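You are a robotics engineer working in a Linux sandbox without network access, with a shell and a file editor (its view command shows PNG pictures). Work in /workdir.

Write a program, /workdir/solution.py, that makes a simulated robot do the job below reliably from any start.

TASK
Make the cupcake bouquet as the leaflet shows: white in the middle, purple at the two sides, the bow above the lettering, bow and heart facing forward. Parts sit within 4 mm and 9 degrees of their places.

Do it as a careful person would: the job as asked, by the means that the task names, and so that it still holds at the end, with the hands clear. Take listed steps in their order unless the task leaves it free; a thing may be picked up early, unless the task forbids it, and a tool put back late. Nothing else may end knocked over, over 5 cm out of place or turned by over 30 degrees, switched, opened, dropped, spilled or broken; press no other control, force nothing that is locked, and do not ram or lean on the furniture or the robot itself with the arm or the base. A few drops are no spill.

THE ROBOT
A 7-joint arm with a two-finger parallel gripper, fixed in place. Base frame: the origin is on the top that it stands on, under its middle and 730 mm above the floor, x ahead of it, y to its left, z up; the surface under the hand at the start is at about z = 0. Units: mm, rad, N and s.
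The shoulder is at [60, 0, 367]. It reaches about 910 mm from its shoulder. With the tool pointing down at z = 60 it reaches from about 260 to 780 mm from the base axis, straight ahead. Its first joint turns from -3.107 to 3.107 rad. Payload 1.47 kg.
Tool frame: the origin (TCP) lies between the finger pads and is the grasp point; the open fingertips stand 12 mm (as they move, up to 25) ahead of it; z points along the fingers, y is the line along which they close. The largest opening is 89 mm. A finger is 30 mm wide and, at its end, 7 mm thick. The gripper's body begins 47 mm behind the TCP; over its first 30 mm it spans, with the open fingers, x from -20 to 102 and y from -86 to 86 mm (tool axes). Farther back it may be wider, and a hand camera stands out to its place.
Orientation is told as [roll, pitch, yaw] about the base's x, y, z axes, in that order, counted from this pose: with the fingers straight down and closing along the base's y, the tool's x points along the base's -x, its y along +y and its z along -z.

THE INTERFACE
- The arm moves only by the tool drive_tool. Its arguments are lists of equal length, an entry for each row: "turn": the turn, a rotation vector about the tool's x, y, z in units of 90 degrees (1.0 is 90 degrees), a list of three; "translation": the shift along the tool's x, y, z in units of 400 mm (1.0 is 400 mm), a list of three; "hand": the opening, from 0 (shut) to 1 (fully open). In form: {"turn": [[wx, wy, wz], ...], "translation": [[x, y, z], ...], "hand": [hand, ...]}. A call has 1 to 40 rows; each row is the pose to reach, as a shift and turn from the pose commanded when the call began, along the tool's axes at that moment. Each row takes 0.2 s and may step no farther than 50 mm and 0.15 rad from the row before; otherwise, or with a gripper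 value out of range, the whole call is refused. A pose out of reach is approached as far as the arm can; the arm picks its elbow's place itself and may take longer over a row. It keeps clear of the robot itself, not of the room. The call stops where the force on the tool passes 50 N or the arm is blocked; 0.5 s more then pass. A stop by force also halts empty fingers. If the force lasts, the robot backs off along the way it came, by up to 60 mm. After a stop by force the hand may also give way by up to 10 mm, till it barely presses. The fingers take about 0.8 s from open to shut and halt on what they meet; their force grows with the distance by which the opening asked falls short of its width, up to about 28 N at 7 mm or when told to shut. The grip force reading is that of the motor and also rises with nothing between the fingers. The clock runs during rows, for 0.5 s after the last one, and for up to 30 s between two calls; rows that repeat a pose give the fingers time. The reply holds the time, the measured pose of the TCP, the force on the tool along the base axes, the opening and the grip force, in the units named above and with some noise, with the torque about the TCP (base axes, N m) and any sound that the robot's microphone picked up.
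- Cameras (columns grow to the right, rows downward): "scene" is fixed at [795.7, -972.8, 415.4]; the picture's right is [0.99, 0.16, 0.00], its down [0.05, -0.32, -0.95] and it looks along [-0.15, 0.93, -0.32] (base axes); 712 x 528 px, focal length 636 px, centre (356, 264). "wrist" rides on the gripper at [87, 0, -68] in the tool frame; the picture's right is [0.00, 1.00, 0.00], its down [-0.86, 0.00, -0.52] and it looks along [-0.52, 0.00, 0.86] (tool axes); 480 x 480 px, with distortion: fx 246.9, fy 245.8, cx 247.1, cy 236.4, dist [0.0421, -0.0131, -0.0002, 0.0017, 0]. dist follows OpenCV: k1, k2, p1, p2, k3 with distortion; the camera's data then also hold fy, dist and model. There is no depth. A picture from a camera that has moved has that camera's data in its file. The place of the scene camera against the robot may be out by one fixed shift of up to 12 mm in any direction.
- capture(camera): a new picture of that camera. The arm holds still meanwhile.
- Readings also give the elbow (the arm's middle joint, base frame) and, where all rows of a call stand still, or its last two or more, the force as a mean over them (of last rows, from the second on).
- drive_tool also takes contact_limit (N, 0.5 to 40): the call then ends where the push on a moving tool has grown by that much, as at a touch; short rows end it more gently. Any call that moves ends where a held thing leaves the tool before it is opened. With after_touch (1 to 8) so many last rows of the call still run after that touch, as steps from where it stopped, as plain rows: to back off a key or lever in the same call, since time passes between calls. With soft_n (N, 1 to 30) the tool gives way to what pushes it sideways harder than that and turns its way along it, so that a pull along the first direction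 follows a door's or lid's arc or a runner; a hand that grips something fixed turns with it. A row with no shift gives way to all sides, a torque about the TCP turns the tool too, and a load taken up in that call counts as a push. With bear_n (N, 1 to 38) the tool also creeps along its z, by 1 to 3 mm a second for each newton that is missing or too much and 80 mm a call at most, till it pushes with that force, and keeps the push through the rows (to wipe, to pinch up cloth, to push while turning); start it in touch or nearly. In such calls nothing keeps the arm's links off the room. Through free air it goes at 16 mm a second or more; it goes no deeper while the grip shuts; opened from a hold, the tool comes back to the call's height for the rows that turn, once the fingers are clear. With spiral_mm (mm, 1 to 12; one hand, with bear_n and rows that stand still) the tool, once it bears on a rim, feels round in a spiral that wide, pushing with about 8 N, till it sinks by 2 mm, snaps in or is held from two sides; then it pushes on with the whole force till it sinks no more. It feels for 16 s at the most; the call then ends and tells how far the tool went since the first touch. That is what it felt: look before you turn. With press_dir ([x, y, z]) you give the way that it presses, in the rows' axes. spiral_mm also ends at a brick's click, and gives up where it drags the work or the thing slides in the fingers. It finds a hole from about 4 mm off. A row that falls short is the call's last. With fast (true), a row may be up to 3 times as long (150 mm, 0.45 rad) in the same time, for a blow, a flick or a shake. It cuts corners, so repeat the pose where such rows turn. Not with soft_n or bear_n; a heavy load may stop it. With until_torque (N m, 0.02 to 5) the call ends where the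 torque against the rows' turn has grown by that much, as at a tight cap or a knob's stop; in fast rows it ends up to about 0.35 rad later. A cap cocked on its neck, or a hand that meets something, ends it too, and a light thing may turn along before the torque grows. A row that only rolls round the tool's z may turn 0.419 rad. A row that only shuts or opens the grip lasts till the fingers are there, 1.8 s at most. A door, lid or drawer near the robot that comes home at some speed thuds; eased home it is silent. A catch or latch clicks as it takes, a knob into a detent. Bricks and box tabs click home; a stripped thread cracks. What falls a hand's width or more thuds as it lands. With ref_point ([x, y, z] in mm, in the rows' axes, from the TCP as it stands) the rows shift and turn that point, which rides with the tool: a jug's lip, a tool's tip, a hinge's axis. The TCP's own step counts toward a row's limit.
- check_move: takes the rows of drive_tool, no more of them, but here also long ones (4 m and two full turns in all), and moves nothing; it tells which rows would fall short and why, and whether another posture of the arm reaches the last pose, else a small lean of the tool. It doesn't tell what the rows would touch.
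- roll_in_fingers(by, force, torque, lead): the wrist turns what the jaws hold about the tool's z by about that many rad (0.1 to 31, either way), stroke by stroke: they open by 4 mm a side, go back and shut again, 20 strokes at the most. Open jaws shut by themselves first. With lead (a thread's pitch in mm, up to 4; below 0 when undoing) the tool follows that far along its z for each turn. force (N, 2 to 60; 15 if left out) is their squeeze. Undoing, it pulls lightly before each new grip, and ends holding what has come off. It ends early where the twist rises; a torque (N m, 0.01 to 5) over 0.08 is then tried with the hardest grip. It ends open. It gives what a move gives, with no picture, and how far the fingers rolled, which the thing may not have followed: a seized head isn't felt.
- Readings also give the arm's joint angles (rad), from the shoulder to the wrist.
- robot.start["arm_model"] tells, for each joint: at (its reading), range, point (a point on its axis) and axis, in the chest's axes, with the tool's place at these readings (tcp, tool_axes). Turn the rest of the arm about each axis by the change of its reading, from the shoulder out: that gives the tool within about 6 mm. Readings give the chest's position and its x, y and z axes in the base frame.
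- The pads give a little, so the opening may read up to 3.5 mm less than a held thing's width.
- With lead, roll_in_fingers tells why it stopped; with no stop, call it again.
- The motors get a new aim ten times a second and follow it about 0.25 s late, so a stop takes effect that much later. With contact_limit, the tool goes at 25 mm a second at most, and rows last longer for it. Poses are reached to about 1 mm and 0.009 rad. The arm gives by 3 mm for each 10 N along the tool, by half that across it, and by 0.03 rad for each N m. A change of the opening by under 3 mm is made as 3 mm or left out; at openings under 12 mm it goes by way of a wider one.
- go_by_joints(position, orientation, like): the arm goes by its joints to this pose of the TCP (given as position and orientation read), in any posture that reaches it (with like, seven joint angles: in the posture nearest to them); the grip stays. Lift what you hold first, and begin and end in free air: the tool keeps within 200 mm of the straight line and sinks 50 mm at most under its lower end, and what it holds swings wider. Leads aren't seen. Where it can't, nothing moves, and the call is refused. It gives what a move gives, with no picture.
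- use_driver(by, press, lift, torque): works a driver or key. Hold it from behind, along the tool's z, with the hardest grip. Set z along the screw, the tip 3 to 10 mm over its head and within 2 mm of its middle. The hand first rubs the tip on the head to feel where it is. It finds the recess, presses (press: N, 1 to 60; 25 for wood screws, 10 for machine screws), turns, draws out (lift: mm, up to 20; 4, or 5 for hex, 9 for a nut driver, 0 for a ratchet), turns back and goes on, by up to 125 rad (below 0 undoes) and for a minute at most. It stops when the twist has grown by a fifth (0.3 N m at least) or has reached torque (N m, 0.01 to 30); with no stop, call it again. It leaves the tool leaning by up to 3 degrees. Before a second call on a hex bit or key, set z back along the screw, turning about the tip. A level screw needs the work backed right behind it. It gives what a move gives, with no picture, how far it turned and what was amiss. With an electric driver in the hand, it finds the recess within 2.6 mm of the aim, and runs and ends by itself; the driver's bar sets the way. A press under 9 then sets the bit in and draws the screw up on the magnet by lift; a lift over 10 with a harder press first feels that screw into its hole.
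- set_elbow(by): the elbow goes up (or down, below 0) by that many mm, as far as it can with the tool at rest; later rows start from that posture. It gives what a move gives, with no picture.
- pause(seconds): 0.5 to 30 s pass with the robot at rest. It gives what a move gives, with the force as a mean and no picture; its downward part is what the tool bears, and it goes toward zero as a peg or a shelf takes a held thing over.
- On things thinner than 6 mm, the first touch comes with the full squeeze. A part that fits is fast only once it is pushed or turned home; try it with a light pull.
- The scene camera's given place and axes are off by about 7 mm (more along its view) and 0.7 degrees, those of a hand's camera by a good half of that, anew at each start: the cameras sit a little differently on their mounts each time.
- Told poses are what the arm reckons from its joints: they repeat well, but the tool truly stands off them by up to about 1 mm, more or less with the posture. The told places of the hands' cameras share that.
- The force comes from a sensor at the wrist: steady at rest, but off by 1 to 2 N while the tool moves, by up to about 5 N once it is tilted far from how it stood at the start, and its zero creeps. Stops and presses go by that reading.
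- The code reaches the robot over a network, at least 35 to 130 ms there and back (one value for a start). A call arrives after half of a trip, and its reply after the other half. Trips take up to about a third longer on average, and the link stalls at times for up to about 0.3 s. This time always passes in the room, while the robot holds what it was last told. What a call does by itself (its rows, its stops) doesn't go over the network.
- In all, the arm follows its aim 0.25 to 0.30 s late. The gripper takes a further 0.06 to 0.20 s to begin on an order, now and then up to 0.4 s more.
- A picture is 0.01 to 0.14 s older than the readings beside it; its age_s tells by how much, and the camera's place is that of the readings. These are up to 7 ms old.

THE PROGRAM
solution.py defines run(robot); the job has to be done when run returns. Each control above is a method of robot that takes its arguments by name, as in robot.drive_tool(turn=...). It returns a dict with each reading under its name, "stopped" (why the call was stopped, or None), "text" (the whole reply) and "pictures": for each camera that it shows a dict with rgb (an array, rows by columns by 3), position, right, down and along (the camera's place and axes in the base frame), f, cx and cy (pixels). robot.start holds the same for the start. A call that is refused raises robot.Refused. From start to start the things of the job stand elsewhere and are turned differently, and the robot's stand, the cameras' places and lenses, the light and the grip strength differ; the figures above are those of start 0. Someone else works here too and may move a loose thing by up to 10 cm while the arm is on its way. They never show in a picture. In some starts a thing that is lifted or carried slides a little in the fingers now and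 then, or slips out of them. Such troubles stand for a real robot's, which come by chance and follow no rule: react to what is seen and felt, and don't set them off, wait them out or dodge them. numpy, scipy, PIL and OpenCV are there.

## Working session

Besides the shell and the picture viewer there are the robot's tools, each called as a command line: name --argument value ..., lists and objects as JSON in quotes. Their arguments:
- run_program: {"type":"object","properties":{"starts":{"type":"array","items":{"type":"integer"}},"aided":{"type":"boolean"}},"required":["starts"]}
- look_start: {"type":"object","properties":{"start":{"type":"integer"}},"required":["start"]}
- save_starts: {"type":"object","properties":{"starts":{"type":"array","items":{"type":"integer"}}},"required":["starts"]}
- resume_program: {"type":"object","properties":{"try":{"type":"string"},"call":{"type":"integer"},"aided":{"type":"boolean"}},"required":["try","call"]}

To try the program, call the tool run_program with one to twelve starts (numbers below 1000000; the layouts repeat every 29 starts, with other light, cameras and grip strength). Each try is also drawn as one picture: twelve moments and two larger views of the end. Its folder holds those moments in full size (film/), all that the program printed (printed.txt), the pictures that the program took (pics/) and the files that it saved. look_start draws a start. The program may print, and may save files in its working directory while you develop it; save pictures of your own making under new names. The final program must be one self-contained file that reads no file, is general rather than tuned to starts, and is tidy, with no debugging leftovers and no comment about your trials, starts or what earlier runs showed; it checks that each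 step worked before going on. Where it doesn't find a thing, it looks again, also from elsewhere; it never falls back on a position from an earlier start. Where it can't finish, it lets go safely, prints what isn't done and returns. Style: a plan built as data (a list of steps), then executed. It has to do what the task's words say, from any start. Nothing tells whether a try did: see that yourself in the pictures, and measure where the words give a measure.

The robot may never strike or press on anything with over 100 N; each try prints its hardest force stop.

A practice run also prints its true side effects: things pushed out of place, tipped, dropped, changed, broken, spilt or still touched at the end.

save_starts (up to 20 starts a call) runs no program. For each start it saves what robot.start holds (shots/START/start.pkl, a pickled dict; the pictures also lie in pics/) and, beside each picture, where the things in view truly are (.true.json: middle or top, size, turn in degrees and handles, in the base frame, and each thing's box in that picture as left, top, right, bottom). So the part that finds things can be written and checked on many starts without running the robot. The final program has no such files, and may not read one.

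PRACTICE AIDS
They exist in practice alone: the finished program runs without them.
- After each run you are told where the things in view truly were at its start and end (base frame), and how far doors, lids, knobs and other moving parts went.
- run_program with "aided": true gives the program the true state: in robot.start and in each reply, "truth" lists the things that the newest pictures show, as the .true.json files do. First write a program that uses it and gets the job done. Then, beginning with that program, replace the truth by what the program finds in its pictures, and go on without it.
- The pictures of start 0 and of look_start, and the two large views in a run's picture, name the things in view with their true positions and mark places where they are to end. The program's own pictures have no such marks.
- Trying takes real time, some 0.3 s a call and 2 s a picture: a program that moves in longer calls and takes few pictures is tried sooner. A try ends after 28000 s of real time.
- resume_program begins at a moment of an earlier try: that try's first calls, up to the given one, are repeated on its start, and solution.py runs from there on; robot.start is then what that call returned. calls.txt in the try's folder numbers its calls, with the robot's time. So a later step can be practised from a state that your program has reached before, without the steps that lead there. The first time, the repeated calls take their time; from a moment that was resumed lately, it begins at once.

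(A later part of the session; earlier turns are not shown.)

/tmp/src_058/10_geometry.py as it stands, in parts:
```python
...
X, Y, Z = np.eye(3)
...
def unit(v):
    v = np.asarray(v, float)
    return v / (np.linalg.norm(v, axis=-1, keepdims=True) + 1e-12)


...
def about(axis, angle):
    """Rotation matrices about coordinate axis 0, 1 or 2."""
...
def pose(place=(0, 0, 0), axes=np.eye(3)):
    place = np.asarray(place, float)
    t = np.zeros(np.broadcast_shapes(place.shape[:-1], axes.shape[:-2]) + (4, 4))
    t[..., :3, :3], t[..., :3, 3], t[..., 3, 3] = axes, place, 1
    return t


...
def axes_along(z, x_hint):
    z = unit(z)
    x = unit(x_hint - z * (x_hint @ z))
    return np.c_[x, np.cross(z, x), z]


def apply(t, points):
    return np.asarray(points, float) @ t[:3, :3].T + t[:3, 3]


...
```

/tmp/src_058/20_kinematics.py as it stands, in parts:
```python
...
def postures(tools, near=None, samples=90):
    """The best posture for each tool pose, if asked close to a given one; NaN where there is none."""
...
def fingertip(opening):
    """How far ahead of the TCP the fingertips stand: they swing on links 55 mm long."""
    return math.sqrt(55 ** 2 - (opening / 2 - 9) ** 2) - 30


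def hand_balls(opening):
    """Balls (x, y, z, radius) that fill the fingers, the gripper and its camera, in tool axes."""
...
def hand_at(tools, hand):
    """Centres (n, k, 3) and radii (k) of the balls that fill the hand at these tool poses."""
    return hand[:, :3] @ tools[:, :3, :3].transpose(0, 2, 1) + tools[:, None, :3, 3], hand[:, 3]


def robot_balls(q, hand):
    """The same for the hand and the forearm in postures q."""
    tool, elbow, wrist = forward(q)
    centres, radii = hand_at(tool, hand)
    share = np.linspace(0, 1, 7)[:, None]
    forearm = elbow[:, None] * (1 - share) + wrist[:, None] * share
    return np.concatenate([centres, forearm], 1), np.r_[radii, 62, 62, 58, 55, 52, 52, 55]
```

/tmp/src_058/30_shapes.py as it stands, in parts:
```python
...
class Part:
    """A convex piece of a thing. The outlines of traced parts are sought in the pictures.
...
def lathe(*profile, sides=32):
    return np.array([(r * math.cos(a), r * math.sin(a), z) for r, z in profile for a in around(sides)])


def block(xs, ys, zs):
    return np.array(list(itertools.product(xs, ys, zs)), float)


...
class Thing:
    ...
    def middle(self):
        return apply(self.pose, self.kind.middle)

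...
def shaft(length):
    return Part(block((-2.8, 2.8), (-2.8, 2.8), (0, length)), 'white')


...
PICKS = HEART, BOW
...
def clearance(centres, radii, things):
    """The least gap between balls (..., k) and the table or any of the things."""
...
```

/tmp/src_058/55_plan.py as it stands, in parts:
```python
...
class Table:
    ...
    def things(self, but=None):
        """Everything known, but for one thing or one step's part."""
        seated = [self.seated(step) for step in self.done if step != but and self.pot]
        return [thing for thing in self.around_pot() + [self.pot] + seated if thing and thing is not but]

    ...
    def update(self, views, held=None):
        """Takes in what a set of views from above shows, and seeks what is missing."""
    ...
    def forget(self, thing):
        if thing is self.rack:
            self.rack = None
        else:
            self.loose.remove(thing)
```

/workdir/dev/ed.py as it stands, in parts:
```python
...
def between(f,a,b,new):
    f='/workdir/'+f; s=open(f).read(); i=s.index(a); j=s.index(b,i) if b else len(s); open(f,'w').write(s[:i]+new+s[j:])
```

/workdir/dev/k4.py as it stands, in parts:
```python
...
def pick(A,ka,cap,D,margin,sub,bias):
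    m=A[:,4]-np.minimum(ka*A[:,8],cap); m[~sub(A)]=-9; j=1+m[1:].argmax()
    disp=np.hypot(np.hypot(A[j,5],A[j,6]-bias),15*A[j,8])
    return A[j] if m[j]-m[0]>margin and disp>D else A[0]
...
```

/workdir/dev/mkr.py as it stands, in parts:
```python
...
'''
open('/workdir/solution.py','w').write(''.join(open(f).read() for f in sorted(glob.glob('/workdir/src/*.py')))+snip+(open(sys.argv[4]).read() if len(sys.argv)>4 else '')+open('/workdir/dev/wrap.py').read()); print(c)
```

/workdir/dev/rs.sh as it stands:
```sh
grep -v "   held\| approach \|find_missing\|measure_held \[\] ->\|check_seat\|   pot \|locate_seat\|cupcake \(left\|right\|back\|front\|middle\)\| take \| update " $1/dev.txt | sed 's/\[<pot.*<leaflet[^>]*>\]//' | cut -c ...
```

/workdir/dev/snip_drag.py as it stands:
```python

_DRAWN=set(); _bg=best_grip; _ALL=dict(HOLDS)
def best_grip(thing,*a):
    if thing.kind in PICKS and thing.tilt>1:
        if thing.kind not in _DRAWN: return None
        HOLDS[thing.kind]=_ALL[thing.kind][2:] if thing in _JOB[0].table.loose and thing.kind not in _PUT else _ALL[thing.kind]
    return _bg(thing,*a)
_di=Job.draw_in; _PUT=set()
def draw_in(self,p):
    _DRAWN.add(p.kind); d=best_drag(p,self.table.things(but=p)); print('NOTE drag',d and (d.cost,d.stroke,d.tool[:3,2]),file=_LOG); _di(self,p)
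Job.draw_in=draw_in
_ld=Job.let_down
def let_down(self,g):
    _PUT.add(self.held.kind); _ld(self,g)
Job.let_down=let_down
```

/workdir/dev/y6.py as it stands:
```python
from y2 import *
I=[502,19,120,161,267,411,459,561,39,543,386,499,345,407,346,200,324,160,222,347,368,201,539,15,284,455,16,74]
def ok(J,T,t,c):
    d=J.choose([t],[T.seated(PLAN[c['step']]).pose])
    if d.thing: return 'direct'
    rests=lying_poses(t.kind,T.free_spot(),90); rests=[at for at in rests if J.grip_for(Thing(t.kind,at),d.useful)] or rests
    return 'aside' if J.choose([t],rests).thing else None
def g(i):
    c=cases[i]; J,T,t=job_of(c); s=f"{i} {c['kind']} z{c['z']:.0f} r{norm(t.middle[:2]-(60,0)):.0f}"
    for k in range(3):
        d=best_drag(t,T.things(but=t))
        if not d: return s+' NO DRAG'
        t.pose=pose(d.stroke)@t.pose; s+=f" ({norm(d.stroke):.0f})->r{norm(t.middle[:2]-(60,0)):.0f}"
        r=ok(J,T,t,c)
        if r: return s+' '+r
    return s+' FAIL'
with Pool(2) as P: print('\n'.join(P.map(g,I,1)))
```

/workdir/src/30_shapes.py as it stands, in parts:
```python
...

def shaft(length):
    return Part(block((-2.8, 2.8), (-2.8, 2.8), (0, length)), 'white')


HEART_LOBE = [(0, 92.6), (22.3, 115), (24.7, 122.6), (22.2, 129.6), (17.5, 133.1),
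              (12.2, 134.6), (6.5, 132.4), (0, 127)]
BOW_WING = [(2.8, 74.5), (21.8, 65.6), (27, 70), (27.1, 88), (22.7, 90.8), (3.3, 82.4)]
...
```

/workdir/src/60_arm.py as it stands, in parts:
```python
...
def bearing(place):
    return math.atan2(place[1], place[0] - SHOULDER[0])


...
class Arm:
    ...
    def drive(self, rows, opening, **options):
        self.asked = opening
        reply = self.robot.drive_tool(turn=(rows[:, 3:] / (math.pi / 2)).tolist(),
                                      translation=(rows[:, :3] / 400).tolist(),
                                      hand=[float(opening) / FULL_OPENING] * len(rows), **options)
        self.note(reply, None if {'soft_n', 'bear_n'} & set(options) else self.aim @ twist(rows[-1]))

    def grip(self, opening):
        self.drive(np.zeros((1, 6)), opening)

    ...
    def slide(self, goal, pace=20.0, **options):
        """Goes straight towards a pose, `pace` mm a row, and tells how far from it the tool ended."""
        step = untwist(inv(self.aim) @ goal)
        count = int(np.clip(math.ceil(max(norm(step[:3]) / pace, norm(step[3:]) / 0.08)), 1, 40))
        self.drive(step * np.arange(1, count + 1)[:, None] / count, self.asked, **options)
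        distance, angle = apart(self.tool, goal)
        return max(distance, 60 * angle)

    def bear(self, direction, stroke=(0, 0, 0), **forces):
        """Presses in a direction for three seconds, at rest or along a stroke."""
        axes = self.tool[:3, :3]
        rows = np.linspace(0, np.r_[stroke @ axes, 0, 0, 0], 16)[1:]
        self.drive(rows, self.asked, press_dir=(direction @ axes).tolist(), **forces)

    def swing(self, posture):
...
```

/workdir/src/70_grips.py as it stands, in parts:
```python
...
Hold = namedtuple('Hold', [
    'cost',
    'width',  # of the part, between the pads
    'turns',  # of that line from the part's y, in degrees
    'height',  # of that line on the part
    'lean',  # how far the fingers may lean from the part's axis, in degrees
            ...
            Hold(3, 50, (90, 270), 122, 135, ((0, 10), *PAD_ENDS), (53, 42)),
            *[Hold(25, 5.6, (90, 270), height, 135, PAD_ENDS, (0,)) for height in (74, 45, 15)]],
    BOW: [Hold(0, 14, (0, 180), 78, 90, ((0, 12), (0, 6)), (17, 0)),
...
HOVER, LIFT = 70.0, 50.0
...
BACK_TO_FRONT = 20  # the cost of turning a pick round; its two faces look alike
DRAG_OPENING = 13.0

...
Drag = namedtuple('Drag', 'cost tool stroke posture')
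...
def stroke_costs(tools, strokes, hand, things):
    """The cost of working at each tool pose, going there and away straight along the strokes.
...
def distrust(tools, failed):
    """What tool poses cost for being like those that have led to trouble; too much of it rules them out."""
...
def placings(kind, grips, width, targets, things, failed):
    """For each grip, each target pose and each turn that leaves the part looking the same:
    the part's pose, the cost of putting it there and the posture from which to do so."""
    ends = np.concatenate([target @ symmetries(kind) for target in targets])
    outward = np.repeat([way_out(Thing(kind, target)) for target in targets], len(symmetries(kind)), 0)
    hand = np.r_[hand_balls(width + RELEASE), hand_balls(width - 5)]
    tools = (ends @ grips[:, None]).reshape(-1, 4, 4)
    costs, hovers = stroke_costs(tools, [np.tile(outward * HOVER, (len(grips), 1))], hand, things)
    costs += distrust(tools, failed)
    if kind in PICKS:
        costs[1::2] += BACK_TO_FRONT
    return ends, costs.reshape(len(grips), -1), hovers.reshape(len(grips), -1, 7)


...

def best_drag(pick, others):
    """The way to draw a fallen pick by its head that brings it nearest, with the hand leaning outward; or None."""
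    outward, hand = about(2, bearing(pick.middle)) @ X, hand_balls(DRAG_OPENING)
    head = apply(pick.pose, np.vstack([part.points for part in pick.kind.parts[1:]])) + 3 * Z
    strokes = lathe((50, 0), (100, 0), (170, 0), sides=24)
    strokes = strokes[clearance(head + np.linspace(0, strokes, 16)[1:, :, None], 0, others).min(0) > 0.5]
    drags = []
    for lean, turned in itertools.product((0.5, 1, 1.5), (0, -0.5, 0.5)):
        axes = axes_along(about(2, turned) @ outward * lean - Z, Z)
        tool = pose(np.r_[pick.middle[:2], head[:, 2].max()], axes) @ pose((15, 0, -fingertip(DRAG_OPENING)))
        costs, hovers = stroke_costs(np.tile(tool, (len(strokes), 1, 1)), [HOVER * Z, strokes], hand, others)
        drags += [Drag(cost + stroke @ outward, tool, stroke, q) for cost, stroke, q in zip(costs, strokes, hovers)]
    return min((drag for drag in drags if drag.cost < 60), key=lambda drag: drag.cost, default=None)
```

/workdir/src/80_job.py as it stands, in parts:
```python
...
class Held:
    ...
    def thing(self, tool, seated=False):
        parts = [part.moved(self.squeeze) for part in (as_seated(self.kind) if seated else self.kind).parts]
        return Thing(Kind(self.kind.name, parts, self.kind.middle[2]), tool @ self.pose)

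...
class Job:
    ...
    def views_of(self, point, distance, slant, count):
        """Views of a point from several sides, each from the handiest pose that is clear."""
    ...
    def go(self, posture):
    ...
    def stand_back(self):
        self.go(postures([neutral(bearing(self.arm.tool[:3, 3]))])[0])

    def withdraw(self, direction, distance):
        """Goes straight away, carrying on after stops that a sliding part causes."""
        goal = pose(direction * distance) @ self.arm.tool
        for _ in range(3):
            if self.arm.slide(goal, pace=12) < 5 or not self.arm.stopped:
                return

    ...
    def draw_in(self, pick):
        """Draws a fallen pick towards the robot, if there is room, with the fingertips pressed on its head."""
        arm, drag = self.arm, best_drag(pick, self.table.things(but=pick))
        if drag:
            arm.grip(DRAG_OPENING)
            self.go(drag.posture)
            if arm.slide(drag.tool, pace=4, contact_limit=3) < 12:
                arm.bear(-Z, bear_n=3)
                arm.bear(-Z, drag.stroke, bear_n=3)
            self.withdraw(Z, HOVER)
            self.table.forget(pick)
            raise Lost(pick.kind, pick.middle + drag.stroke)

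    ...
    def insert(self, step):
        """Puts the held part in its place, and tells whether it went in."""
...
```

View /workdir/v/x1.png

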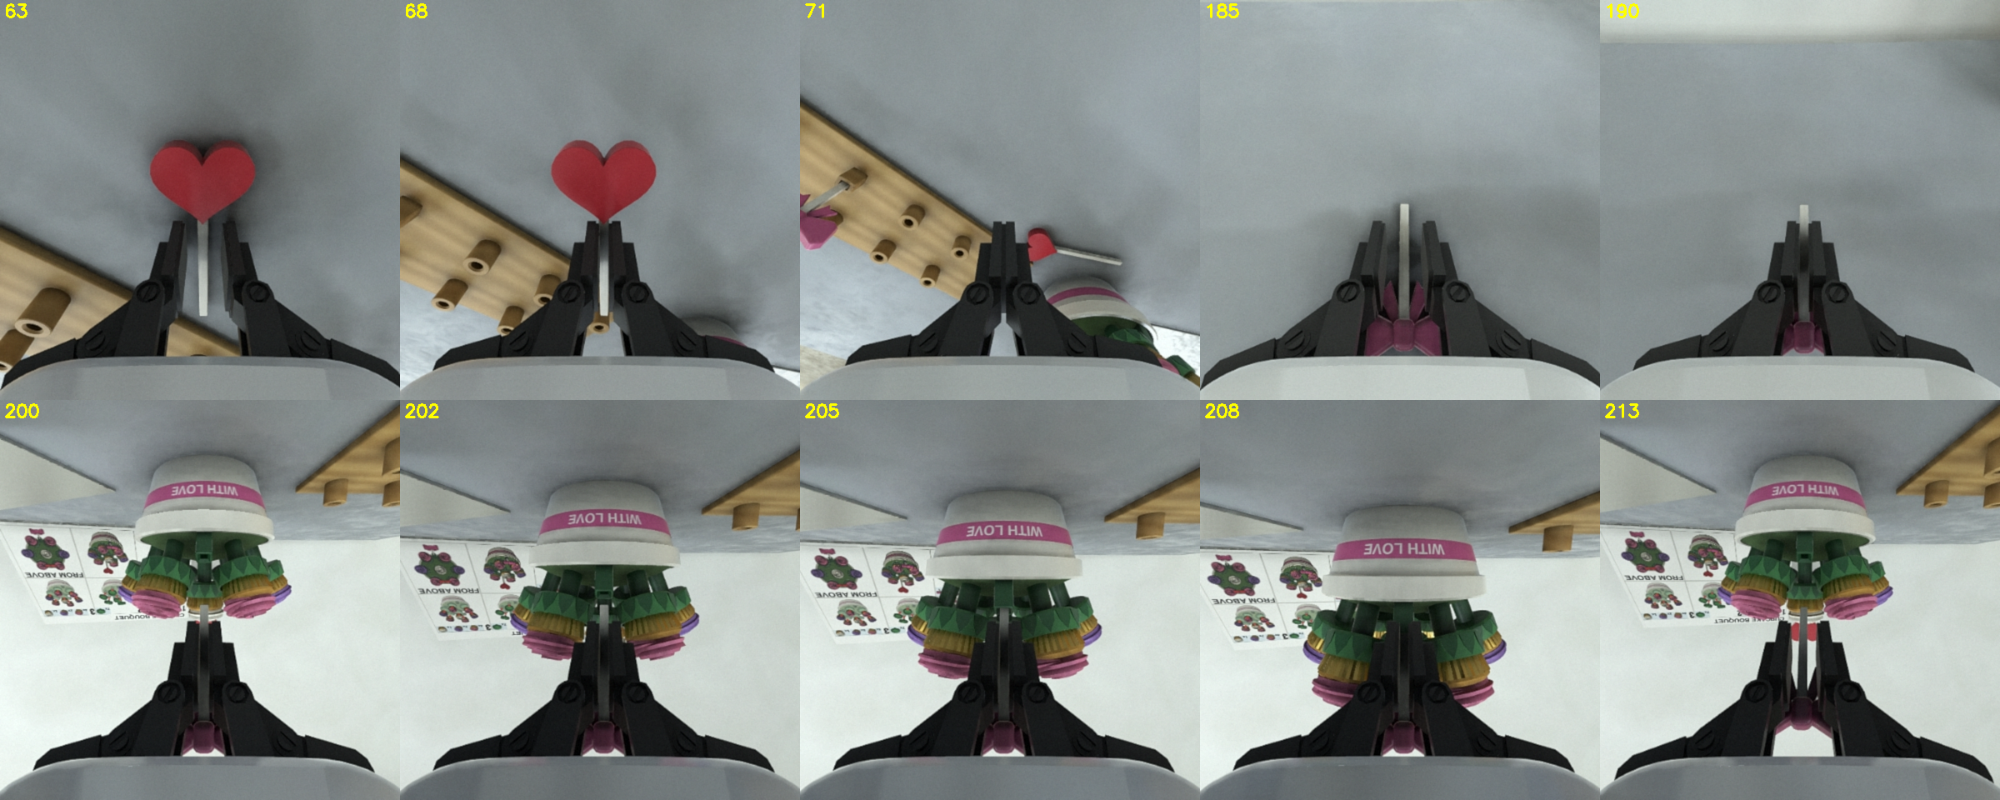

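```bash
cd /workdir; cat > /tmp/e.py <<'E'
import sys; sys.path.insert(0,'/workdir/dev'); from ed import *
between('src/70_grips.py','def best_drag',None,'''def best_drag(pick, others):
    """The way to rake a fallen pick in by its head that brings it nearest, with the hand leaning; or None."""
    outward, hand = about(2, bearing(pick.middle)) @ X, hand_balls(DRAG_OPENING)
    head = apply(pick.pose, np.vstack([part.points for part in pick.kind.parts[1:]])) + 3.5 * Z
    drags = []
    for lean, stroke in itertools.product((0.5, 1, 1.5), lathe((70, 0), (120, 0), (190, 0), sides=24)):
        behind = np.r_[pick.middle[:2], head[:, 2].min()] - (28 + lean * np.ptp(head[:, 2])) * unit(stroke)
        tool = pose(behind, axes_along(-lean * unit(stroke) - Z, Z)) @ pose((15, 0, -fingertip(DRAG_OPENING)))
        track = head + np.linspace(0, stroke, 16)[1:-1, None]
        if min(*clearance(track, 0, others), *clearance(*hand_at(tool[None], hand), [pick])) > 0.5:
            (cost,), (hover,) = stroke_costs(tool[None], [HOVER * Z, stroke], hand, others)
            drags.append(Drag(cost + stroke @ outward, tool, stroke, hover))
    return min((drag for drag in drags if drag.cost < 60), key=lambda drag: drag.cost, default=None)
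''')
sub('src/70_grips.py',"DRAG_OPENING = 13.0","DRAG_OPENING = 22.0",
"Hold(25, 5.6,","Hold(25, STICK,",
"""    costs += distrust(tools, failed)
    if kind in PICKS:
""","""    costs += distrust(tools, failed)
    if width == STICK and ends[0, 2, 2] > 0.5:  # on their way out, the fingers would take a standing pick along
        costs += np.inf
    if kind in PICKS:
""")
sub('src/30_shapes.py',"""def shaft(length):
    return Part(block((-2.8, 2.8), (-2.8, 2.8), (0, length)), 'white')


""","""def shaft(length):
    return Part(block((-STICK / 2, STICK / 2), (-STICK / 2, STICK / 2), (0, length)), 'white')


STICK = 5.6
""")
sub('src/60_arm.py','''    def bear(self, direction, stroke=(0, 0, 0), **forces):
        """Presses in a direction for three seconds, at rest or along a stroke."""
        axes = self.tool[:3, :3]
        rows = np.linspace(0, np.r_[stroke @ axes, 0, 0, 0], 16)[1:]
        self.drive(rows, self.asked, press_dir=(direction @ axes).tolist(), **forces)
''','''    def bear(self, direction, **forces):
        """Presses in a direction for three seconds, giving way to the sides."""
        self.drive(np.zeros((15, 6)), self.asked, press_dir=(direction @ self.tool[:3, :3]).tolist(), **forces)
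''',"None if {'soft_n', 'bear_n'} & set(options) else","None if 'soft_n' in options else")
sub('src/80_job.py',"""            if arm.slide(drag.tool, pace=4, contact_limit=3) < 12:
                arm.bear(-Z, bear_n=3)
                arm.bear(-Z, drag.stroke, bear_n=3)
""","""            if arm.slide(drag.tool, pace=4, contact_limit=3) < 3:
                arm.slide(pose(drag.stroke) @ drag.tool, pace=5, contact_limit=4)
""","Draws a fallen pick towards the robot, if there is room, with the fingertips pressed on its head.","Draws a fallen pick towards the robot, if there is room, with the fingertips behind its head.")
E
python3 /tmp/e.py; cd dev; time timeout 570 python3 y6.py > /tmp/o.txt; grep -c "direct\|aside" /tmp/o.txt;  grep -v "direct\|aside" /tmp/o.txt; cd ..; python3 dev/mkr.py 058_start150 14 "{'heart':[('lay',(690,-480,-60))],'bow':[('lay',(700,-400,90))]}" dev/snip_drag.py
```

```text
4
502 bow z0 r287 NO DRAG
19 bow z8 r750 NO DRAG
120 bow z0 r759 NO DRAG
161 bow z8 r784 NO DRAG
459 bow z8 r793 NO DRAG
39 bow z0 r804 NO DRAG
543 bow z8 r812 NO DRAG
386 heart z0 r497 NO DRAG
499 heart z8 r681 NO DRAG
345 heart z0 r743 NO DRAG
407 heart z8 r752 NO DRAG
200 heart z0 r790 NO DRAG
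324 heart z0 r793 NO DRAG
160 heart z8 r802 NO DRAG
222 heart z8 r813 NO DRAG
347 heart z0 r818 NO DRAG
368 heart z0 r825 NO DRAG
201 heart z0 r828 NO DRAG
539 heart z0 r833 NO DRAG
15 heart z0 r834 NO DRAG
284 heart z0 r838 NO DRAG
455 heart z0 r838 NO DRAG
16 heart z0 r852 NO DRAG
74 heart z0 r861 NO DRAG
374
real	0m25.600s
user	0m48.058s
sys	0m1.167s
```

```bash
cd /workdir; cat > /tmp/e.py <<'E'
import sys; sys.path.insert(0,'/workdir/dev'); from ed import *
between('src/70_grips.py','def best_drag',None,'''def best_drag(pick, others):
    """The way to rake a fallen pick in by its head that brings it nearest, with the hand leaning outward; or None."""
    outward, hand = about(2, bearing(pick.middle)) @ X, hand_balls(DRAG_OPENING)
    head = apply(pick.pose, np.vstack([part.points for part in pick.kind.parts[1:]])) + 3 * Z
    strokes = lathe((70, 0), (120, 0), (190, 0), sides=24)
    strokes = strokes[clearance(head + np.linspace(0, strokes, 16)[1:-2, :, None], 0, others).min(0) > 0.5]
    drags = []
    for lean, turned, behind in itertools.product((0.5, 1, 1.5), (0, -0.5, 0.5), (40, 55, 80)):
        tips = pose(np.r_[pick.middle[:2], head[:, 2].min()] - behind * unit(strokes),
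                    axes_along(about(2, turned) @ outward * lean - Z, Z))
        tools = tips @ pose((15, 0, -fingertip(DRAG_OPENING)))
        costs, hovers = stroke_costs(tools, [HOVER * Z, strokes], hand, others)
        costs[clearance(*hand_at(tools, hand), [pick]) < 2] = np.inf
        costs += behind + strokes @ (outward + 0.3 * about(2, turned) @ outward)
        drags += map(Drag, costs, tools, strokes, hovers)
    return min((drag for drag in drags if drag.cost < 120), key=lambda drag: drag.cost, default=None)
''')
sub('src/70_grips.py',"DRAG_OPENING = 22.0","DRAG_OPENING = 16.0")
E
python3 /tmp/e.py; cd dev; time timeout 570 python3 y6.py > /tmp/o.txt; grep -c "direct\|aside" /tmp/o.txt;  cat /tmp/o.txt | tr '\n' '|'; cd ..; python3 dev/mkr.py 058_start150 14 "{'heart':[('lay',(690,-480,-60))],'bow':[('lay',(700,-400,90))]}" dev/snip_drag.py
```

```text
15
502 bow z0 r287 NO DRAG|19 bow z8 r750 NO DRAG|120 bow z0 r759 (120)->r678 direct|161 bow z8 r784 (190)->r747 direct|267 bow z0 r784 (190)->r732 (190)->r639 direct|411 bow z0 r789 (190)->r738 (120)->r630 direct|459 bow z8 r793 (70)->r839 (120)->r841 (190)->r831 FAIL|561 bow z0 r797 (70)->r758 (120)->r642 direct|39 bow z0 r804 (190)->r772 (120)->r652 direct|543 bow z8 r812 (120)->r800 direct|386 heart z0 r497 NO DRAG|499 heart z8 r681 (70)->r681 (190)->r492 (190)->r302 FAIL|345 heart z0 r743 (190)->r680 direct|407 heart z8 r752 (70)->r758 (190)->r617 direct|346 heart z0 r756 (190)->r777 direct|200 heart z0 r790 (120)->r690 direct|324 heart z0 r793 (120)->r757 (190)->r687 direct|160 heart z8 r802 (120)->r745 direct|222 heart z8 r813 NO DRAG|347 heart z0 r818 (190)->r797 direct|368 heart z0 r825 (190)->r823 (190)->r765 (120)->r646 direct|201 heart z0 r828 (70)->r852 NO DRAG|539 heart z0 r833 NO DRAG|15 heart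 z0 r834 (120)->r840 (70)->r851 NO DRAG|284 heart z0 r838 NO DRAG|455 heart z0 r838 NO DRAG|16 heart z0 r852 NO DRAG|74 heart z0 r861 NO DRAG|374
real	0m52.615s
user	1m33.650s
sys	0m4.831s
```

```bash
cd /workdir; cat > /tmp/e.py <<'E'
import sys; sys.path.insert(0,'/workdir/dev'); from ed import *
between('src/70_grips.py','def best_drag',None,'''def best_drag(pick, others):
    """The way to draw a fallen pick by its head that brings it nearest, with the hand leaning outward; or None."""
    outward, hand = about(2, bearing(pick.middle)) @ X, hand_balls(DRAG_OPENING)
    head = apply(pick.pose, np.vstack([part.points for part in pick.kind.parts[1:]])) + 3 * Z
    strokes = lathe((50, 0), (100, 0), (170, 0), sides=24)
    strokes = strokes[clearance(head + np.linspace(0, strokes, 16)[1:, :, None], 0, others).min(0) > 0.5]
    drags = []
    for lean, turned in itertools.product((0.5, 1, 1.5), (0, -0.5, 0.5)):
        axes = axes_along(about(2, turned) @ outward * lean - Z, Z)
        tool = pose(np.r_[pick.middle[:2], head[:, 2].max()], axes) @ pose((15, 0, -fingertip(DRAG_OPENING)))
        costs, hovers = stroke_costs(np.tile(tool, (len(strokes), 1, 1)), [HOVER * Z, strokes], hand, others)
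        drags += [Drag(cost + stroke @ outward, tool, stroke, q) for cost, stroke, q in zip(costs, strokes, hovers)]
    return min((drag for drag in drags if drag.cost < 60), key=lambda drag: drag.cost, default=None)
''')
sub('src/70_grips.py',"DRAG_OPENING = 16.0","DRAG_OPENING = 13.0")
E
python3 /tmp/e.py; cat > dev/snip_drag2.py <<'E'

_bg=best_grip
def best_grip(thing,*a): return None if thing.tilt>1 else _bg(thing,*a)
def draw_in(self,pick):
    arm=self.arm
    for j,(F,n,lean,op) in enumerate([(3,40,1,13),(8,40,1,13),(8,15,1,13),(1.5,40,1,13),(5,40,0.5,0),(5,40,1.5,0)]):
        outward=about(2,bearing(pick.middle))@X; stroke=np.array([-120.,0,0]) if pick.middle[0]>600 else np.array([120.,0,0])
        tool=pose(pick.middle+9*Z,axes_along(outward*lean-Z,Z))@pose((15,0,-fingertip(op)))
        arm.grip(op); q=postures([pose(HOVER*Z)@tool])[0]
        if not np.isfinite(q[0]) or clearance(*robot_balls(postures([tool,pose(stroke)@tool]),hand_balls(op)),self.table.things(but=pick)).min()<2: print('NOTE skip',file=_LOG); continue
        self.go(q); arm.slide(tool,pace=4,contact_limit=3); arm.bear(-Z,bear_n=F); ax=arm.tool[:3,:3]; z0=arm.tool[2,3]
        arm.drive(np.linspace(0,np.r_[stroke@ax,0,0,0],n+1)[1:],arm.asked,press_dir=(-Z@ax).tolist(),bear_n=F); arm.aim=arm.tool; f=_REC[0].log[-1][2]['force']; z1=arm.tool[2,3]
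        self.withdraw(Z,HOVER); self.table.forget(pick); self.stand_back(); arm.grip(89); self.table.update(self.views_of(np.r_[(pick.middle+stroke/2)[:2],40],300,20,3))
        new=[t for t in self.table.loose if t.kind is pick.kind][0]
        print('NOTE drag',F,n,lean,op,stroke,new.middle-pick.middle,pick.axis,new.axis,f,z1-z0,file=_LOG); pick=new; pick.pose=pose((6-pick.middle[2])*Z)@pick.pose
    raise self.robot.Refused('done')
Job.draw_in=draw_in
E
python3 dev/mkr.py 058_start150 14 "{'heart':[('lay',(670,-520,-60))]}" dev/snip_drag2.py
```

```text
374
```

resume_program --try "058_start150" --call 374

```text
start 150: the program crashed; ended at 565 s after 14 calls; force stops 0; side effects: cb heart is still touched; picture: runs/063_start150/film.png
truly, at the start (base frame, mm): bouquet pot middle [356.0, -272.0, 59.0], turned -176.0 degrees; green stem cup middle [710.0, -181.0, 29.0], turned -180.0 degrees; green stem cup middle [640.0, -181.0, 29.0], turned -180.0 degrees; green stem cup middle [531.0, -426.0, 19.0], turned -64.0 degrees; green stem cup middle [570.0, -181.0, 29.0], turned -180.0 degrees; green stem cup middle [475.0, -62.0, 19.0], turned -159.0 degrees; green stem cup middle [473.0, -238.0, 20.0], turned -105.0 degrees; green stem cup middle [570.0, -255.0, 29.0], turned -180.0 degrees; white rose cupcake middle [101.0, -250.0, 28.0], turned 115.0 degrees; purple rose cupcake middle [69.0, -347.0, 28.0], turned 162.0 degrees; pink rose cupcake middle [344.0, -114.0, 24.0], turned 72.0 degrees; pink rose cupcake middle [-26.0, -309.0, 28.0], turned -104.0 degrees; purple rose cupcake middle [196.0, -288.0, 28.0], turned -57.0 degrees; pink rose cupcake middle [38.0, -280.0, 28.0], turned -10.0 degrees; pink rose cupcake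 middle [132.0, -317.0, 28.0], turned 37.0 degrees; pink bow pick middle [710.0, -255.0, 55.0], turned -180.0 degrees
truly, at the end (base frame, mm): bouquet pot middle [356.0, -272.0, 59.0], turned -176.0 degrees; green stem cup middle [356.0, -275.0, 117.0], turned 93.0 degrees; green stem cup middle [393.0, -331.0, 99.0], turned -174.0 degrees; green stem cup middle [326.0, -335.0, 99.0], turned -62.0 degrees; green stem cup middle [385.0, -216.0, 99.0], turned 160.0 degrees; green stem cup middle [319.0, -220.0, 99.0], turned -130.0 degrees; green stem cup middle [290.0, -279.0, 99.0], turned -133.0 degrees; green stem cup middle [422.0, -271.0, 99.0], turned 151.0 degrees; white rose cupcake middle [356.0, -275.0, 145.0], turned -177.0 degrees; purple rose cupcake middle [436.0, -271.0, 124.0], turned -81.0 degrees; pink rose cupcake middle [312.0, -208.0, 124.0], turned 7.0 degrees; pink rose cupcake middle [320.0, -347.0, 124.0], turned -7.0 degrees; purple rose cupcake middle [276.0, -280.0, 124.0], turned -8.0 degrees; pink rose cupcake middle [391.0, -204.0, 124.0], turned 102.0 degrees; pink rose cupcake middle [400.0, -342.0, 124.0], turned 113.0 degrees; pink bow pick middle [710.0, -255.0, 55.0], turned 180.0 degrees
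Traceback (most recent call last):
  File "solution.py", line 2078, in run
    try: _run(r)
         ~~~~^^^
  File "solution.py", line 1962, in run
    job.execute(PLAN)
    ~~~~~~~~~~~^^^^^^
  File "solution.py", line 1938, in execute
    self.attempt(step)
    ~~~~~~~~~~~~^^^^^^
  File "solution.py", line 2063, in g
    try: r=f(s,*a,**k)
           ~^^^^^^^^^^
  File "solution.py", line 1915, in attempt
    self.fetch(step)
    ~~~~~~~~~~^^^^^^
  File "solution.py", line 1738, in fetch
    return self.take(direct.thing, direct.useful)
           ~~~~~~~~~^^^^^^^^^^^^^^^^^^^^^^^^^^^^^
  File "solution.py", line 2063, in g
    try: r=f(s,*a,**k)
           ~^^^^^^^^^^
  File "solution.py", line 1997, in take
    _take(self,*a); _drop(self,'lift')
                    ~~~~~^^^^^^^^^^^^^
  File "solution.py", line 1991, in _drop
    self.arm.slide(pose(-10*Z)@end@inv(self.held.pose),pace=4,contact_limit=2); self.arm.grip(50); self.arm.slide(self.arm.tool@pose(-60*Z)); self.arm.grip(a); print('NOTE dev lay',tl,file=_LOG); self.measure_held()
                   ~~~~~~~~~~~^~~~
ValueError: matmul: Input operand 1 does not have enough dimensions (has 0, gufunc core with signature (n?,k),(k,m?)->(n?,m?) requires 1)
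```

```bash
cd /workdir; dev/rs.sh $(ls -d runs/* | tail -1) 220 | grep -v "<bow"
```

```text
c2 p0 begin [] -> None (0.1s)
   grip cost 1.4 w 12 open 28 lean -15 [-0.45  0.93  0.11  1.08  0.04  0.87 -0.43]
c5 p1 sight [<heart [ 785.1 -255.3  128. ] t0.0> [V]] -> 0.92 (0.1s)
c8 p2 sight [<heart [ 785.3 -255.2  127.9] t0.0> [V V]] -> 0.87 (0.2s)
c14 p3 attempt [heart@back] RAISED ValueError('matmul: Input operand 1 does not have enough dimensions (has 0, gufunc core with signature (n?,k),(k,m?)->(n?,m?) requires 1)')
Traceback (most recent call last):
  File "solution.py", line 2078, in run
    try: _run(r)
         ~~~~^^^
  File "solution.py", line 1962, in run
    job.execute(PLAN)
    ~~~~~~~~~~~^^^^^^
  File "solution.py", line 1938, in execute
    self.attempt(step)
    ~~~~~~~~~~~~^^^^^^
  File "solution.py", line 2063, in g
    try: r=f(s,*a,**k)
           ~^^^^^^^^^^
  File "solution.py", line 1915, in attempt
    self.fetch(step)
    ~~~~~~~~~~^^^^^^
  File "solution.py", line 1738, in fetch
    return self.take(direct.thing, direct.useful)
           ~~~~~~~~~^^^^^^^^^^^^^^^^^^^^^^^^^^^^^
  File "solution.py", line 2063, in g
    try: r=f(s,*a,**k)
           ~^^^^^^^^^^
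  File "solution.py", line 1997, in take
    _take(self,*a); _drop(self,'lift')
                    ~~~~~^^^^^^^^^^^^^
  File "solution.py", line 1991, in _drop
    self.arm.slide(pose(-10*Z)@end@inv(self.held.pose),pace=4,contact_limit=2); self.arm.grip(50); self.arm.slide(self.arm.tool@pose(-60*Z)); self.arm.grip(a); print('NOTE dev lay',tl,file=_LOG); self.measure_held()
                   ~~~~~~~~~~~^~~~
ValueError: matmul: Input operand 1 does not have enough dimensions (has 0, gufunc core with signature (n?,k),(k,m?)->(n?,m?) requires 1)
real 12 cpu 1 calls 15 pics 4
```

```bash
cd /workdir; sed -i 's/np.array(\[-120.,0,0\]) if pick.middle\[0\]>600 else np.array(\[120.,0,0\])/np.array([-60.,-100,0])*(1 if pick.middle[1]>-460 else -1)/' dev/snip_drag2.py; python3 dev/mkr.py 058_start150 14 "{'heart':[('lay',(690,-480,-60))]}" dev/snip_drag2.py
```

```text
374
```

resume_program --try "058_start150" --call 374

```text
start 150: the program ran to its end; ended at 827 s after 133 calls; force stops 0; side effects: none; picture: runs/064_start150/film.png
truly, at the start (base frame, mm): bouquet pot middle [356.0, -272.0, 59.0], turned -176.0 degrees; green stem cup middle [710.0, -181.0, 29.0], turned -180.0 degrees; green stem cup middle [640.0, -181.0, 29.0], turned -180.0 degrees; green stem cup middle [531.0, -426.0, 19.0], turned -64.0 degrees; green stem cup middle [570.0, -181.0, 29.0], turned -180.0 degrees; green stem cup middle [475.0, -62.0, 19.0], turned -159.0 degrees; green stem cup middle [473.0, -238.0, 20.0], turned -105.0 degrees; green stem cup middle [570.0, -255.0, 29.0], turned -180.0 degrees; white rose cupcake middle [101.0, -250.0, 28.0], turned 115.0 degrees; purple rose cupcake middle [69.0, -347.0, 28.0], turned 162.0 degrees;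 pink rose cupcake middle [344.0, -114.0, 24.0], turned 72.0 degrees; pink rose cupcake middle [-26.0, -309.0, 28.0], turned -104.0 degrees; purple rose cupcake middle [196.0, -288.0, 28.0], turned -57.0 degrees; pink rose cupcake middle [38.0, -280.0, 28.0], turned -10.0 degrees; pink rose cupcake middle [132.0, -317.0, 28.0], turned 37.0 degrees; pink bow pick middle [710.0, -255.0, 55.0], turned -180.0 degrees
truly, at the end (base frame, mm): bouquet pot middle [356.0, -272.0, 59.0], turned -176.0 degrees; green stem cup middle [356.0, -275.0, 117.0], turned 93.0 degrees; green stem cup middle [393.0, -331.0, 99.0], turned -174.0 degrees; green stem cup middle [326.0, -335.0, 99.0], turned -62.0 degrees; green stem cup middle [385.0, -216.0, 99.0], turned 160.0 degrees; green stem cup middle [319.0, -220.0, 99.0], turned -130.0 degrees; green stem cup middle [290.0, -279.0, 99.0], turned -133.0 degrees; green stem cup middle [422.0, -271.0, 99.0], turned 151.0 degrees; white rose cupcake middle [356.0, -275.0, 145.0], turned -177.0 degrees; purple rose cupcake middle [436.0, -271.0, 124.0], turned -81.0 degrees; pink rose cupcake middle [312.0, -208.0, 124.0], turned 7.0 degrees; pink rose cupcake middle [320.0, -347.0, 124.0], turned -7.0 degrees; purple rose cupcake middle [276.0, -280.0, 124.0], turned -8.0 degrees; pink rose cupcake middle [391.0, -204.0, 124.0], turned 102.0 degrees; pink rose cupcake middle [400.0, -342.0, 124.0], turned 113.0 degrees; pink bow pick middle [710.0, -255.0, 55.0], turned 180.0 degrees
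Stopped because done. Not done: heart (back), bow (front).
```

```bash
cd /workdir; dev/rs.sh $(ls -d runs/* | tail -1) 220 | grep "NOTE\|STOP\|Error" | head -20
```

```text
NOTE dev lay 10
NOTE drag 3 40 1 13 [ -60. -100.    0.] [-59.38 -97.8    1.08] [ 0.75 -0.66  0.01] [ 0.75 -0.66  0.02] [0.5, 0.5, 3.3] 0.3999999999999986
NOTE drag 8 40 1 13 [ 60. 100.  -0.] [60.58 97.27  1.92] [ 0.75 -0.66  0.02] [ 0.74 -0.67  0.01] [-1.1, -2.4, 8.3] -0.10000000000000142
NOTE drag 8 15 1 13 [ -60. -100.    0.] [-46.18 -83.72   1.58] [ 0.74 -0.67  0.01] [ 0.77 -0.64  0.  ] [1.2, 2.0, 8.2] -0.10000000000000142
NOTE drag 1.5 40 1 13 [ 60. 100.  -0.] [54.5  93.    3.09] [ 0.77 -0.64  0.  ] [ 0.77 -0.63  0.02] [0.3, -0.5, 0.8] 0.0
NOTE drag 5 40 0.5 0 [ -60. -100.    0.] [-59.37 -98.91   1.43] [ 0.77 -0.63  0.02] [ 0.77 -0.64  0.01] [0.9, 0.6, 4.4] -0.29999999999999716
NOTE skip
```

```bash
cd /workdir; cat > /tmp/e.py <<'E'
import sys; sys.path.insert(0,'/workdir/dev'); from ed import *
sub('src/60_arm.py','''    def bear(self, direction, **forces):
        """Presses in a direction for three seconds, giving way to the sides."""
        self.drive(np.zeros((15, 6)), self.asked, press_dir=(direction @ self.tool[:3, :3]).tolist(), **forces)
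''','''    def bear(self, direction, stroke=(0, 0, 0), **forces):
        """Presses in a direction, for three seconds on the spot or slowly along a stroke."""
        axes = self.tool[:3, :3]
        rows = np.linspace(0, np.r_[stroke @ axes, 0, 0, 0], 40 if any(stroke) else 15)
        self.drive(rows, self.asked, press_dir=(direction @ axes).tolist(), **forces)
''',"None if 'soft_n' in options else","None if {'soft_n', 'bear_n'} & set(options) else")
sub('src/80_job.py',"""            if arm.slide(drag.tool, pace=4, contact_limit=3) < 3:
                arm.slide(pose(drag.stroke) @ drag.tool, pace=5, contact_limit=4)
""","""            if arm.slide(drag.tool, pace=4, contact_limit=3) < 12:
                arm.bear(-Z, bear_n=3)
                arm.bear(-Z, drag.stroke, bear_n=3)
""","with the fingertips behind its head.","with the fingertips pressed on its head.")
sub('src/70_grips.py',"lathe((50, 0), (100, 0), (170, 0), sides=24)","lathe((50, 0), (90, 0), (140, 0), sides=24)")
E
python3 /tmp/e.py;  python3 dev/mkr.py 058_start150 14 "{'heart':[('lay',(690,-480,-60))],'bow':[('lay',(700,-400,90))]}" dev/snip_drag.py
```

```text
374
```

resume_program --try "058_start150" --call 374

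```text
start 150: the program ran to its end; ended at 1181 s after 408 calls; force stops 0; side effects: none; picture: runs/065_start150/film.png
truly, at the start (base frame, mm): bouquet pot middle [356.0, -272.0, 59.0], turned -176.0 degrees; green stem cup middle [710.0, -181.0, 29.0], turned -180.0 degrees; green stem cup middle [640.0, -181.0, 29.0], turned -180.0 degrees; green stem cup middle [531.0, -426.0, 19.0], turned -64.0 degrees; green stem cup middle [570.0, -181.0, 29.0], turned -180.0 degrees; green stem cup middle [475.0, -62.0, 19.0], turned -159.0 degrees; green stem cup middle [473.0, -238.0, 20.0], turned -105.0 degrees; green stem cup middle [570.0, -255.0, 29.0], turned -180.0 degrees; white rose cupcake middle [101.0, -250.0, 28.0], turned 115.0 degrees; purple rose cupcake middle [69.0, -347.0, 28.0], turned 162.0 degrees; pink rose cupcake middle [344.0, -114.0, 24.0], turned 72.0 degrees; pink rose cupcake middle [-26.0, -309.0, 28.0], turned -104.0 degrees; purple rose cupcake middle [196.0, -288.0, 28.0], turned -57.0 degrees; pink rose cupcake middle [38.0, -280.0, 28.0], turned -10.0 degrees; pink rose cupcake middle [132.0, -317.0, 28.0], turned 37.0 degrees; pink bow pick middle [710.0, -255.0, 55.0], turned -180.0 degrees
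truly, at the end (base frame, mm): bouquet pot middle [356.0, -272.0, 59.0], turned -176.0 degrees; green stem cup middle [356.0, -275.0, 117.0], turned 93.0 degrees; green stem cup middle [393.0, -331.0, 99.0], turned -174.0 degrees; green stem cup middle [326.0, -335.0, 99.0], turned -62.0 degrees; green stem cup middle [385.0, -216.0, 99.0], turned 160.0 degrees; green stem cup middle [319.0, -220.0, 99.0], turned -129.0 degrees; green stem cup middle [290.0, -279.0, 99.0], turned -133.0 degrees; green stem cup middle [422.0, -271.0, 99.0], turned 151.0 degrees; white rose cupcake middle [356.0, -275.0, 145.0], turned -177.0 degrees; purple rose cupcake middle [436.0, -271.0, 124.0], turned -81.0 degrees; pink rose cupcake middle [312.0, -208.0, 124.0], turned 7.0 degrees; pink rose cupcake middle [320.0, -347.0, 124.0], turned -7.0 degrees; purple rose cupcake middle [276.0, -280.0, 124.0], turned -8.0 degrees; pink rose cupcake middle [391.0, -204.0, 124.0], turned 102.0 degrees; pink rose cupcake middle [400.0, -342.0, 124.0], turned 113.0 degrees; pink bow pick middle [670.0, -369.0, 47.0], turned 69.0 degrees
Stopped because no bow was found. Not done: bow (front).
```

```bash
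cd /workdir; dev/rs.sh $(ls -d runs/* | tail -1) 150
```

```text
c2 p0 begin [] -> None (0.1s)
   grip cost 1.4 w 12 open 28 lean -15 [-0.45  0.93  0.11  1.08  0.04  0.87 -0.43]
c5 p1 sight [<heart [ 784.9 -255.3  128. ] t0.0> [V]] -> 0.90 (0.1s)
c8 p2 sight [<heart [ 785.2 -255.1  128. ] t0.1> [V V]] -> 0.86 (0.2s)
18 STOP execute/attempt/fetch/take/_drop/slide stopped in row 13: the held thing left the tool; the commanded pose is now the measured one None [-0.2,
NOTE dev lay 10
c22 p4 measure_held [] RAISED Lost('the heart is not where it was')
c22 p4 attempt [heart@back] RAISED Lost('the heart is not where it was')
      <bow [ 710.1 -255.1   87.1] t1.1> <heart [ 610.4 -413.9    8.2] t88.2>  []
c36 p10 sight [<heart [ 610.1 -414.1    6.5] t89.8> [V V V]] -> 0.84 (0.1s)
NOTE drag (np.float64(-87.21370206514264), array([-77.94,  45.  ,   0.  ]), array([ 0.18, -0.41, -0.89]))
c43 p10 attempt [heart@back] RAISED Lost('the heart is not where it was')
      <bow [ 710.1 -255.1   87.1] t1.1> <heart [ 537.6 -371.9    7.8] t89.6>  []
c58 p16 sight [<heart [ 537.4 -372.4    6.4] t90.0> [V V V]] -> 0.84 (0.2s)
   grip cost 60.5 w 5.6 open 21.6 lean -90 [-0.51  0.8  -0.04  1.56  0.03  0.77  1.82]
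c61 p17 sight [<heart [ 537.2 -372.6    6.5] t89.9> [V V V V]] -> 0.81 (0.2s)
c64 p18 sight [<heart [ 537.3 -372.6    6.7] t89.7> [V V V V V]] -> 0.82 (0.2s)
c78 p20 put_down [[T[410.   32.1   8. ] T[325.2  -3.    8. ] T[290.  -87.9   8. ] T[ 325.2 -172.7    8. ] T[ 410.  -207.9    8. ] T[ 494.9 -172.7    8
c86 p23 sight [<heart [410.6 -88.3   6.1] t90.2> [V V V]] -> 0.82 (0.1s)
   grip cost 22.9 w 50 open 66 lean -75 [ 0.77  0.26 -0.79  2.7   1.69  0.16  1.49]
c92 p24 sight [<heart [410.6 -88.5   6. ] t90.2> [V V V V]] -> 0.83 (0.2s)
c95 p25 sight [<heart [410.5 -88.6   5.3] t90.6> [V V V V V]] -> 0.82 (0.3s)
122 STOP execute/attempt/insert/lower_into/resists/slide stopped in row 3: the force on the tool changed by as much as was asked; the commanded pose n
   tug 0.30977873313063675 True
c125 p29 insert [heart@back] -> True (0.3s)
   seat heart back 1 score 0.77 tilt 0.6 0.7 [0.63 0.67 1.24] 
c126 p30 attempt [heart@back] -> None (6.6s)
   grip cost 4.8 w 14 open 30 lean -0 [-0.41  1.02  0.05  0.94 -0.03  1.19 -0.36]
c130 p31 sight [<bow [ 710.3 -254.8   86. ] t0.0> [V]] -> 0.80 (0.1s)
c133 p32 sight [<bow [ 709.6 -254.7   86. ] t0.0> [V V]] -> 0.72 (0.2s)
NOTE dev lay 50
c148 p34 measure_held [] RAISED Lost('the bow is not where it was')
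c148 p34 attempt [bow@front] RAISED Lost('the bow is not where it was')
      <bow [ 696.1 -405.7    7.6] t85.4>  []
c163 p40 sight [<bow [ 695.5 -405.2    7.6] t86.6> [V V V]] -> 0.80 (0.1s)
NOTE drag (np.float64(-137.55023572456176), array([-121.24,   70.  ,    0.  ]), array([ 0.22, -0.39, -0.89]))
c169 p40 attempt [bow@front] RAISED Lost('the bow is not where it was')
      <bow [ 573.8 -335.7    7.3] t87.1>  []
c183 p46 sight [<bow [ 573.4 -335.7    7.4] t86.6> [V V V]] -> 0.77 (0.1s)
   grip cost 63.1 w 5.6 open 21.6 lean -60 [-0.52  0.74 -0.    1.77 -0.84  0.53 -1.43]
c187 p47 sight [<bow [ 573.3 -335.8    7.7] t86.4> [V V V V]] -> 0.79 (0.1s)
c190 p48 sight [<bow [ 573.3 -335.7    7.3] t86.8> [V V V V V]] -> 0.81 (0.2s)
197 STOP execute/attempt/fetch/set_aside/put_down/hover_over/hover_over/go_to_work/go/travel/<genexpr>/swing the held thing left the tool; the command
c198 p50 measure_held [] RAISED Lost('the bow is not where it was')
c198 p50 put_down [[T[354.9 -32.7   8.7] T[332.  -87.9   8.7] T[ 354.9 -143.     8.7] T[ 410.  -165.9    8.7] T[ 465.2 -143.     8.7] T[488.  -87.9   
c198 p50 attempt [bow@front] RAISED Lost('the bow is not where it was')
   on pot NOTE bow 0.0015054880101190448 [  -0.26 -115.53  136.71] [-0.07  0.58  0.81]
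       MISSING ['bow']
   on pot NOTE bow 0.00011704961438891898 [  -5.42 -114.66  133.59] [0.18 0.53 0.83]
       MISSING ['bow']
   on pot NOTE bow 0.07935105082751474 [-53.07 -79.1  167.73] [-0.13 -0.03  0.99]
       MISSING ['bow']
   on pot NOTE bow 0.00014853883139559569 [  -0.31 -119.03  137.92] [0.08 0.54 0.84]
       MISSING ['bow']
   on pot NOTE bow 7.078524838851869e-05 [  -5.23 -116.91  141.38] [-0.07  0.48  0.88]
       MISSING ['bow']
c307 p101 attempt [bow@front] RAISED Trouble('no bow was found')
   on pot NOTE bow 0.00046681962555638755 [   0.63 -116.57  136.54] [0.08 0.53 0.84]
       MISSING ['bow']
   on pot NOTE bow 4.7824118200537535e-05 [   2.13 -116.62  136.81] [-0.01  0.52  0.86]
       MISSING ['bow']
c357 p125 attempt [bow@front] RAISED Trouble('no bow was found')
   on pot NOTE bow 0.07250411478134013 [-54.59 -79.79 168.23] [-0.07 -0.04  1.  ]
       MISSING ['bow']
   on pot NOTE bow 0.0001300233359851827 [  -0.34 -115.81  136.12] [-0.01  0.57  0.82]
       MISSING ['bow']
c407 p149 attempt [bow@front] RAISED Trouble('no bow was found')
real 490 cpu 75 calls 409 pics 150
```

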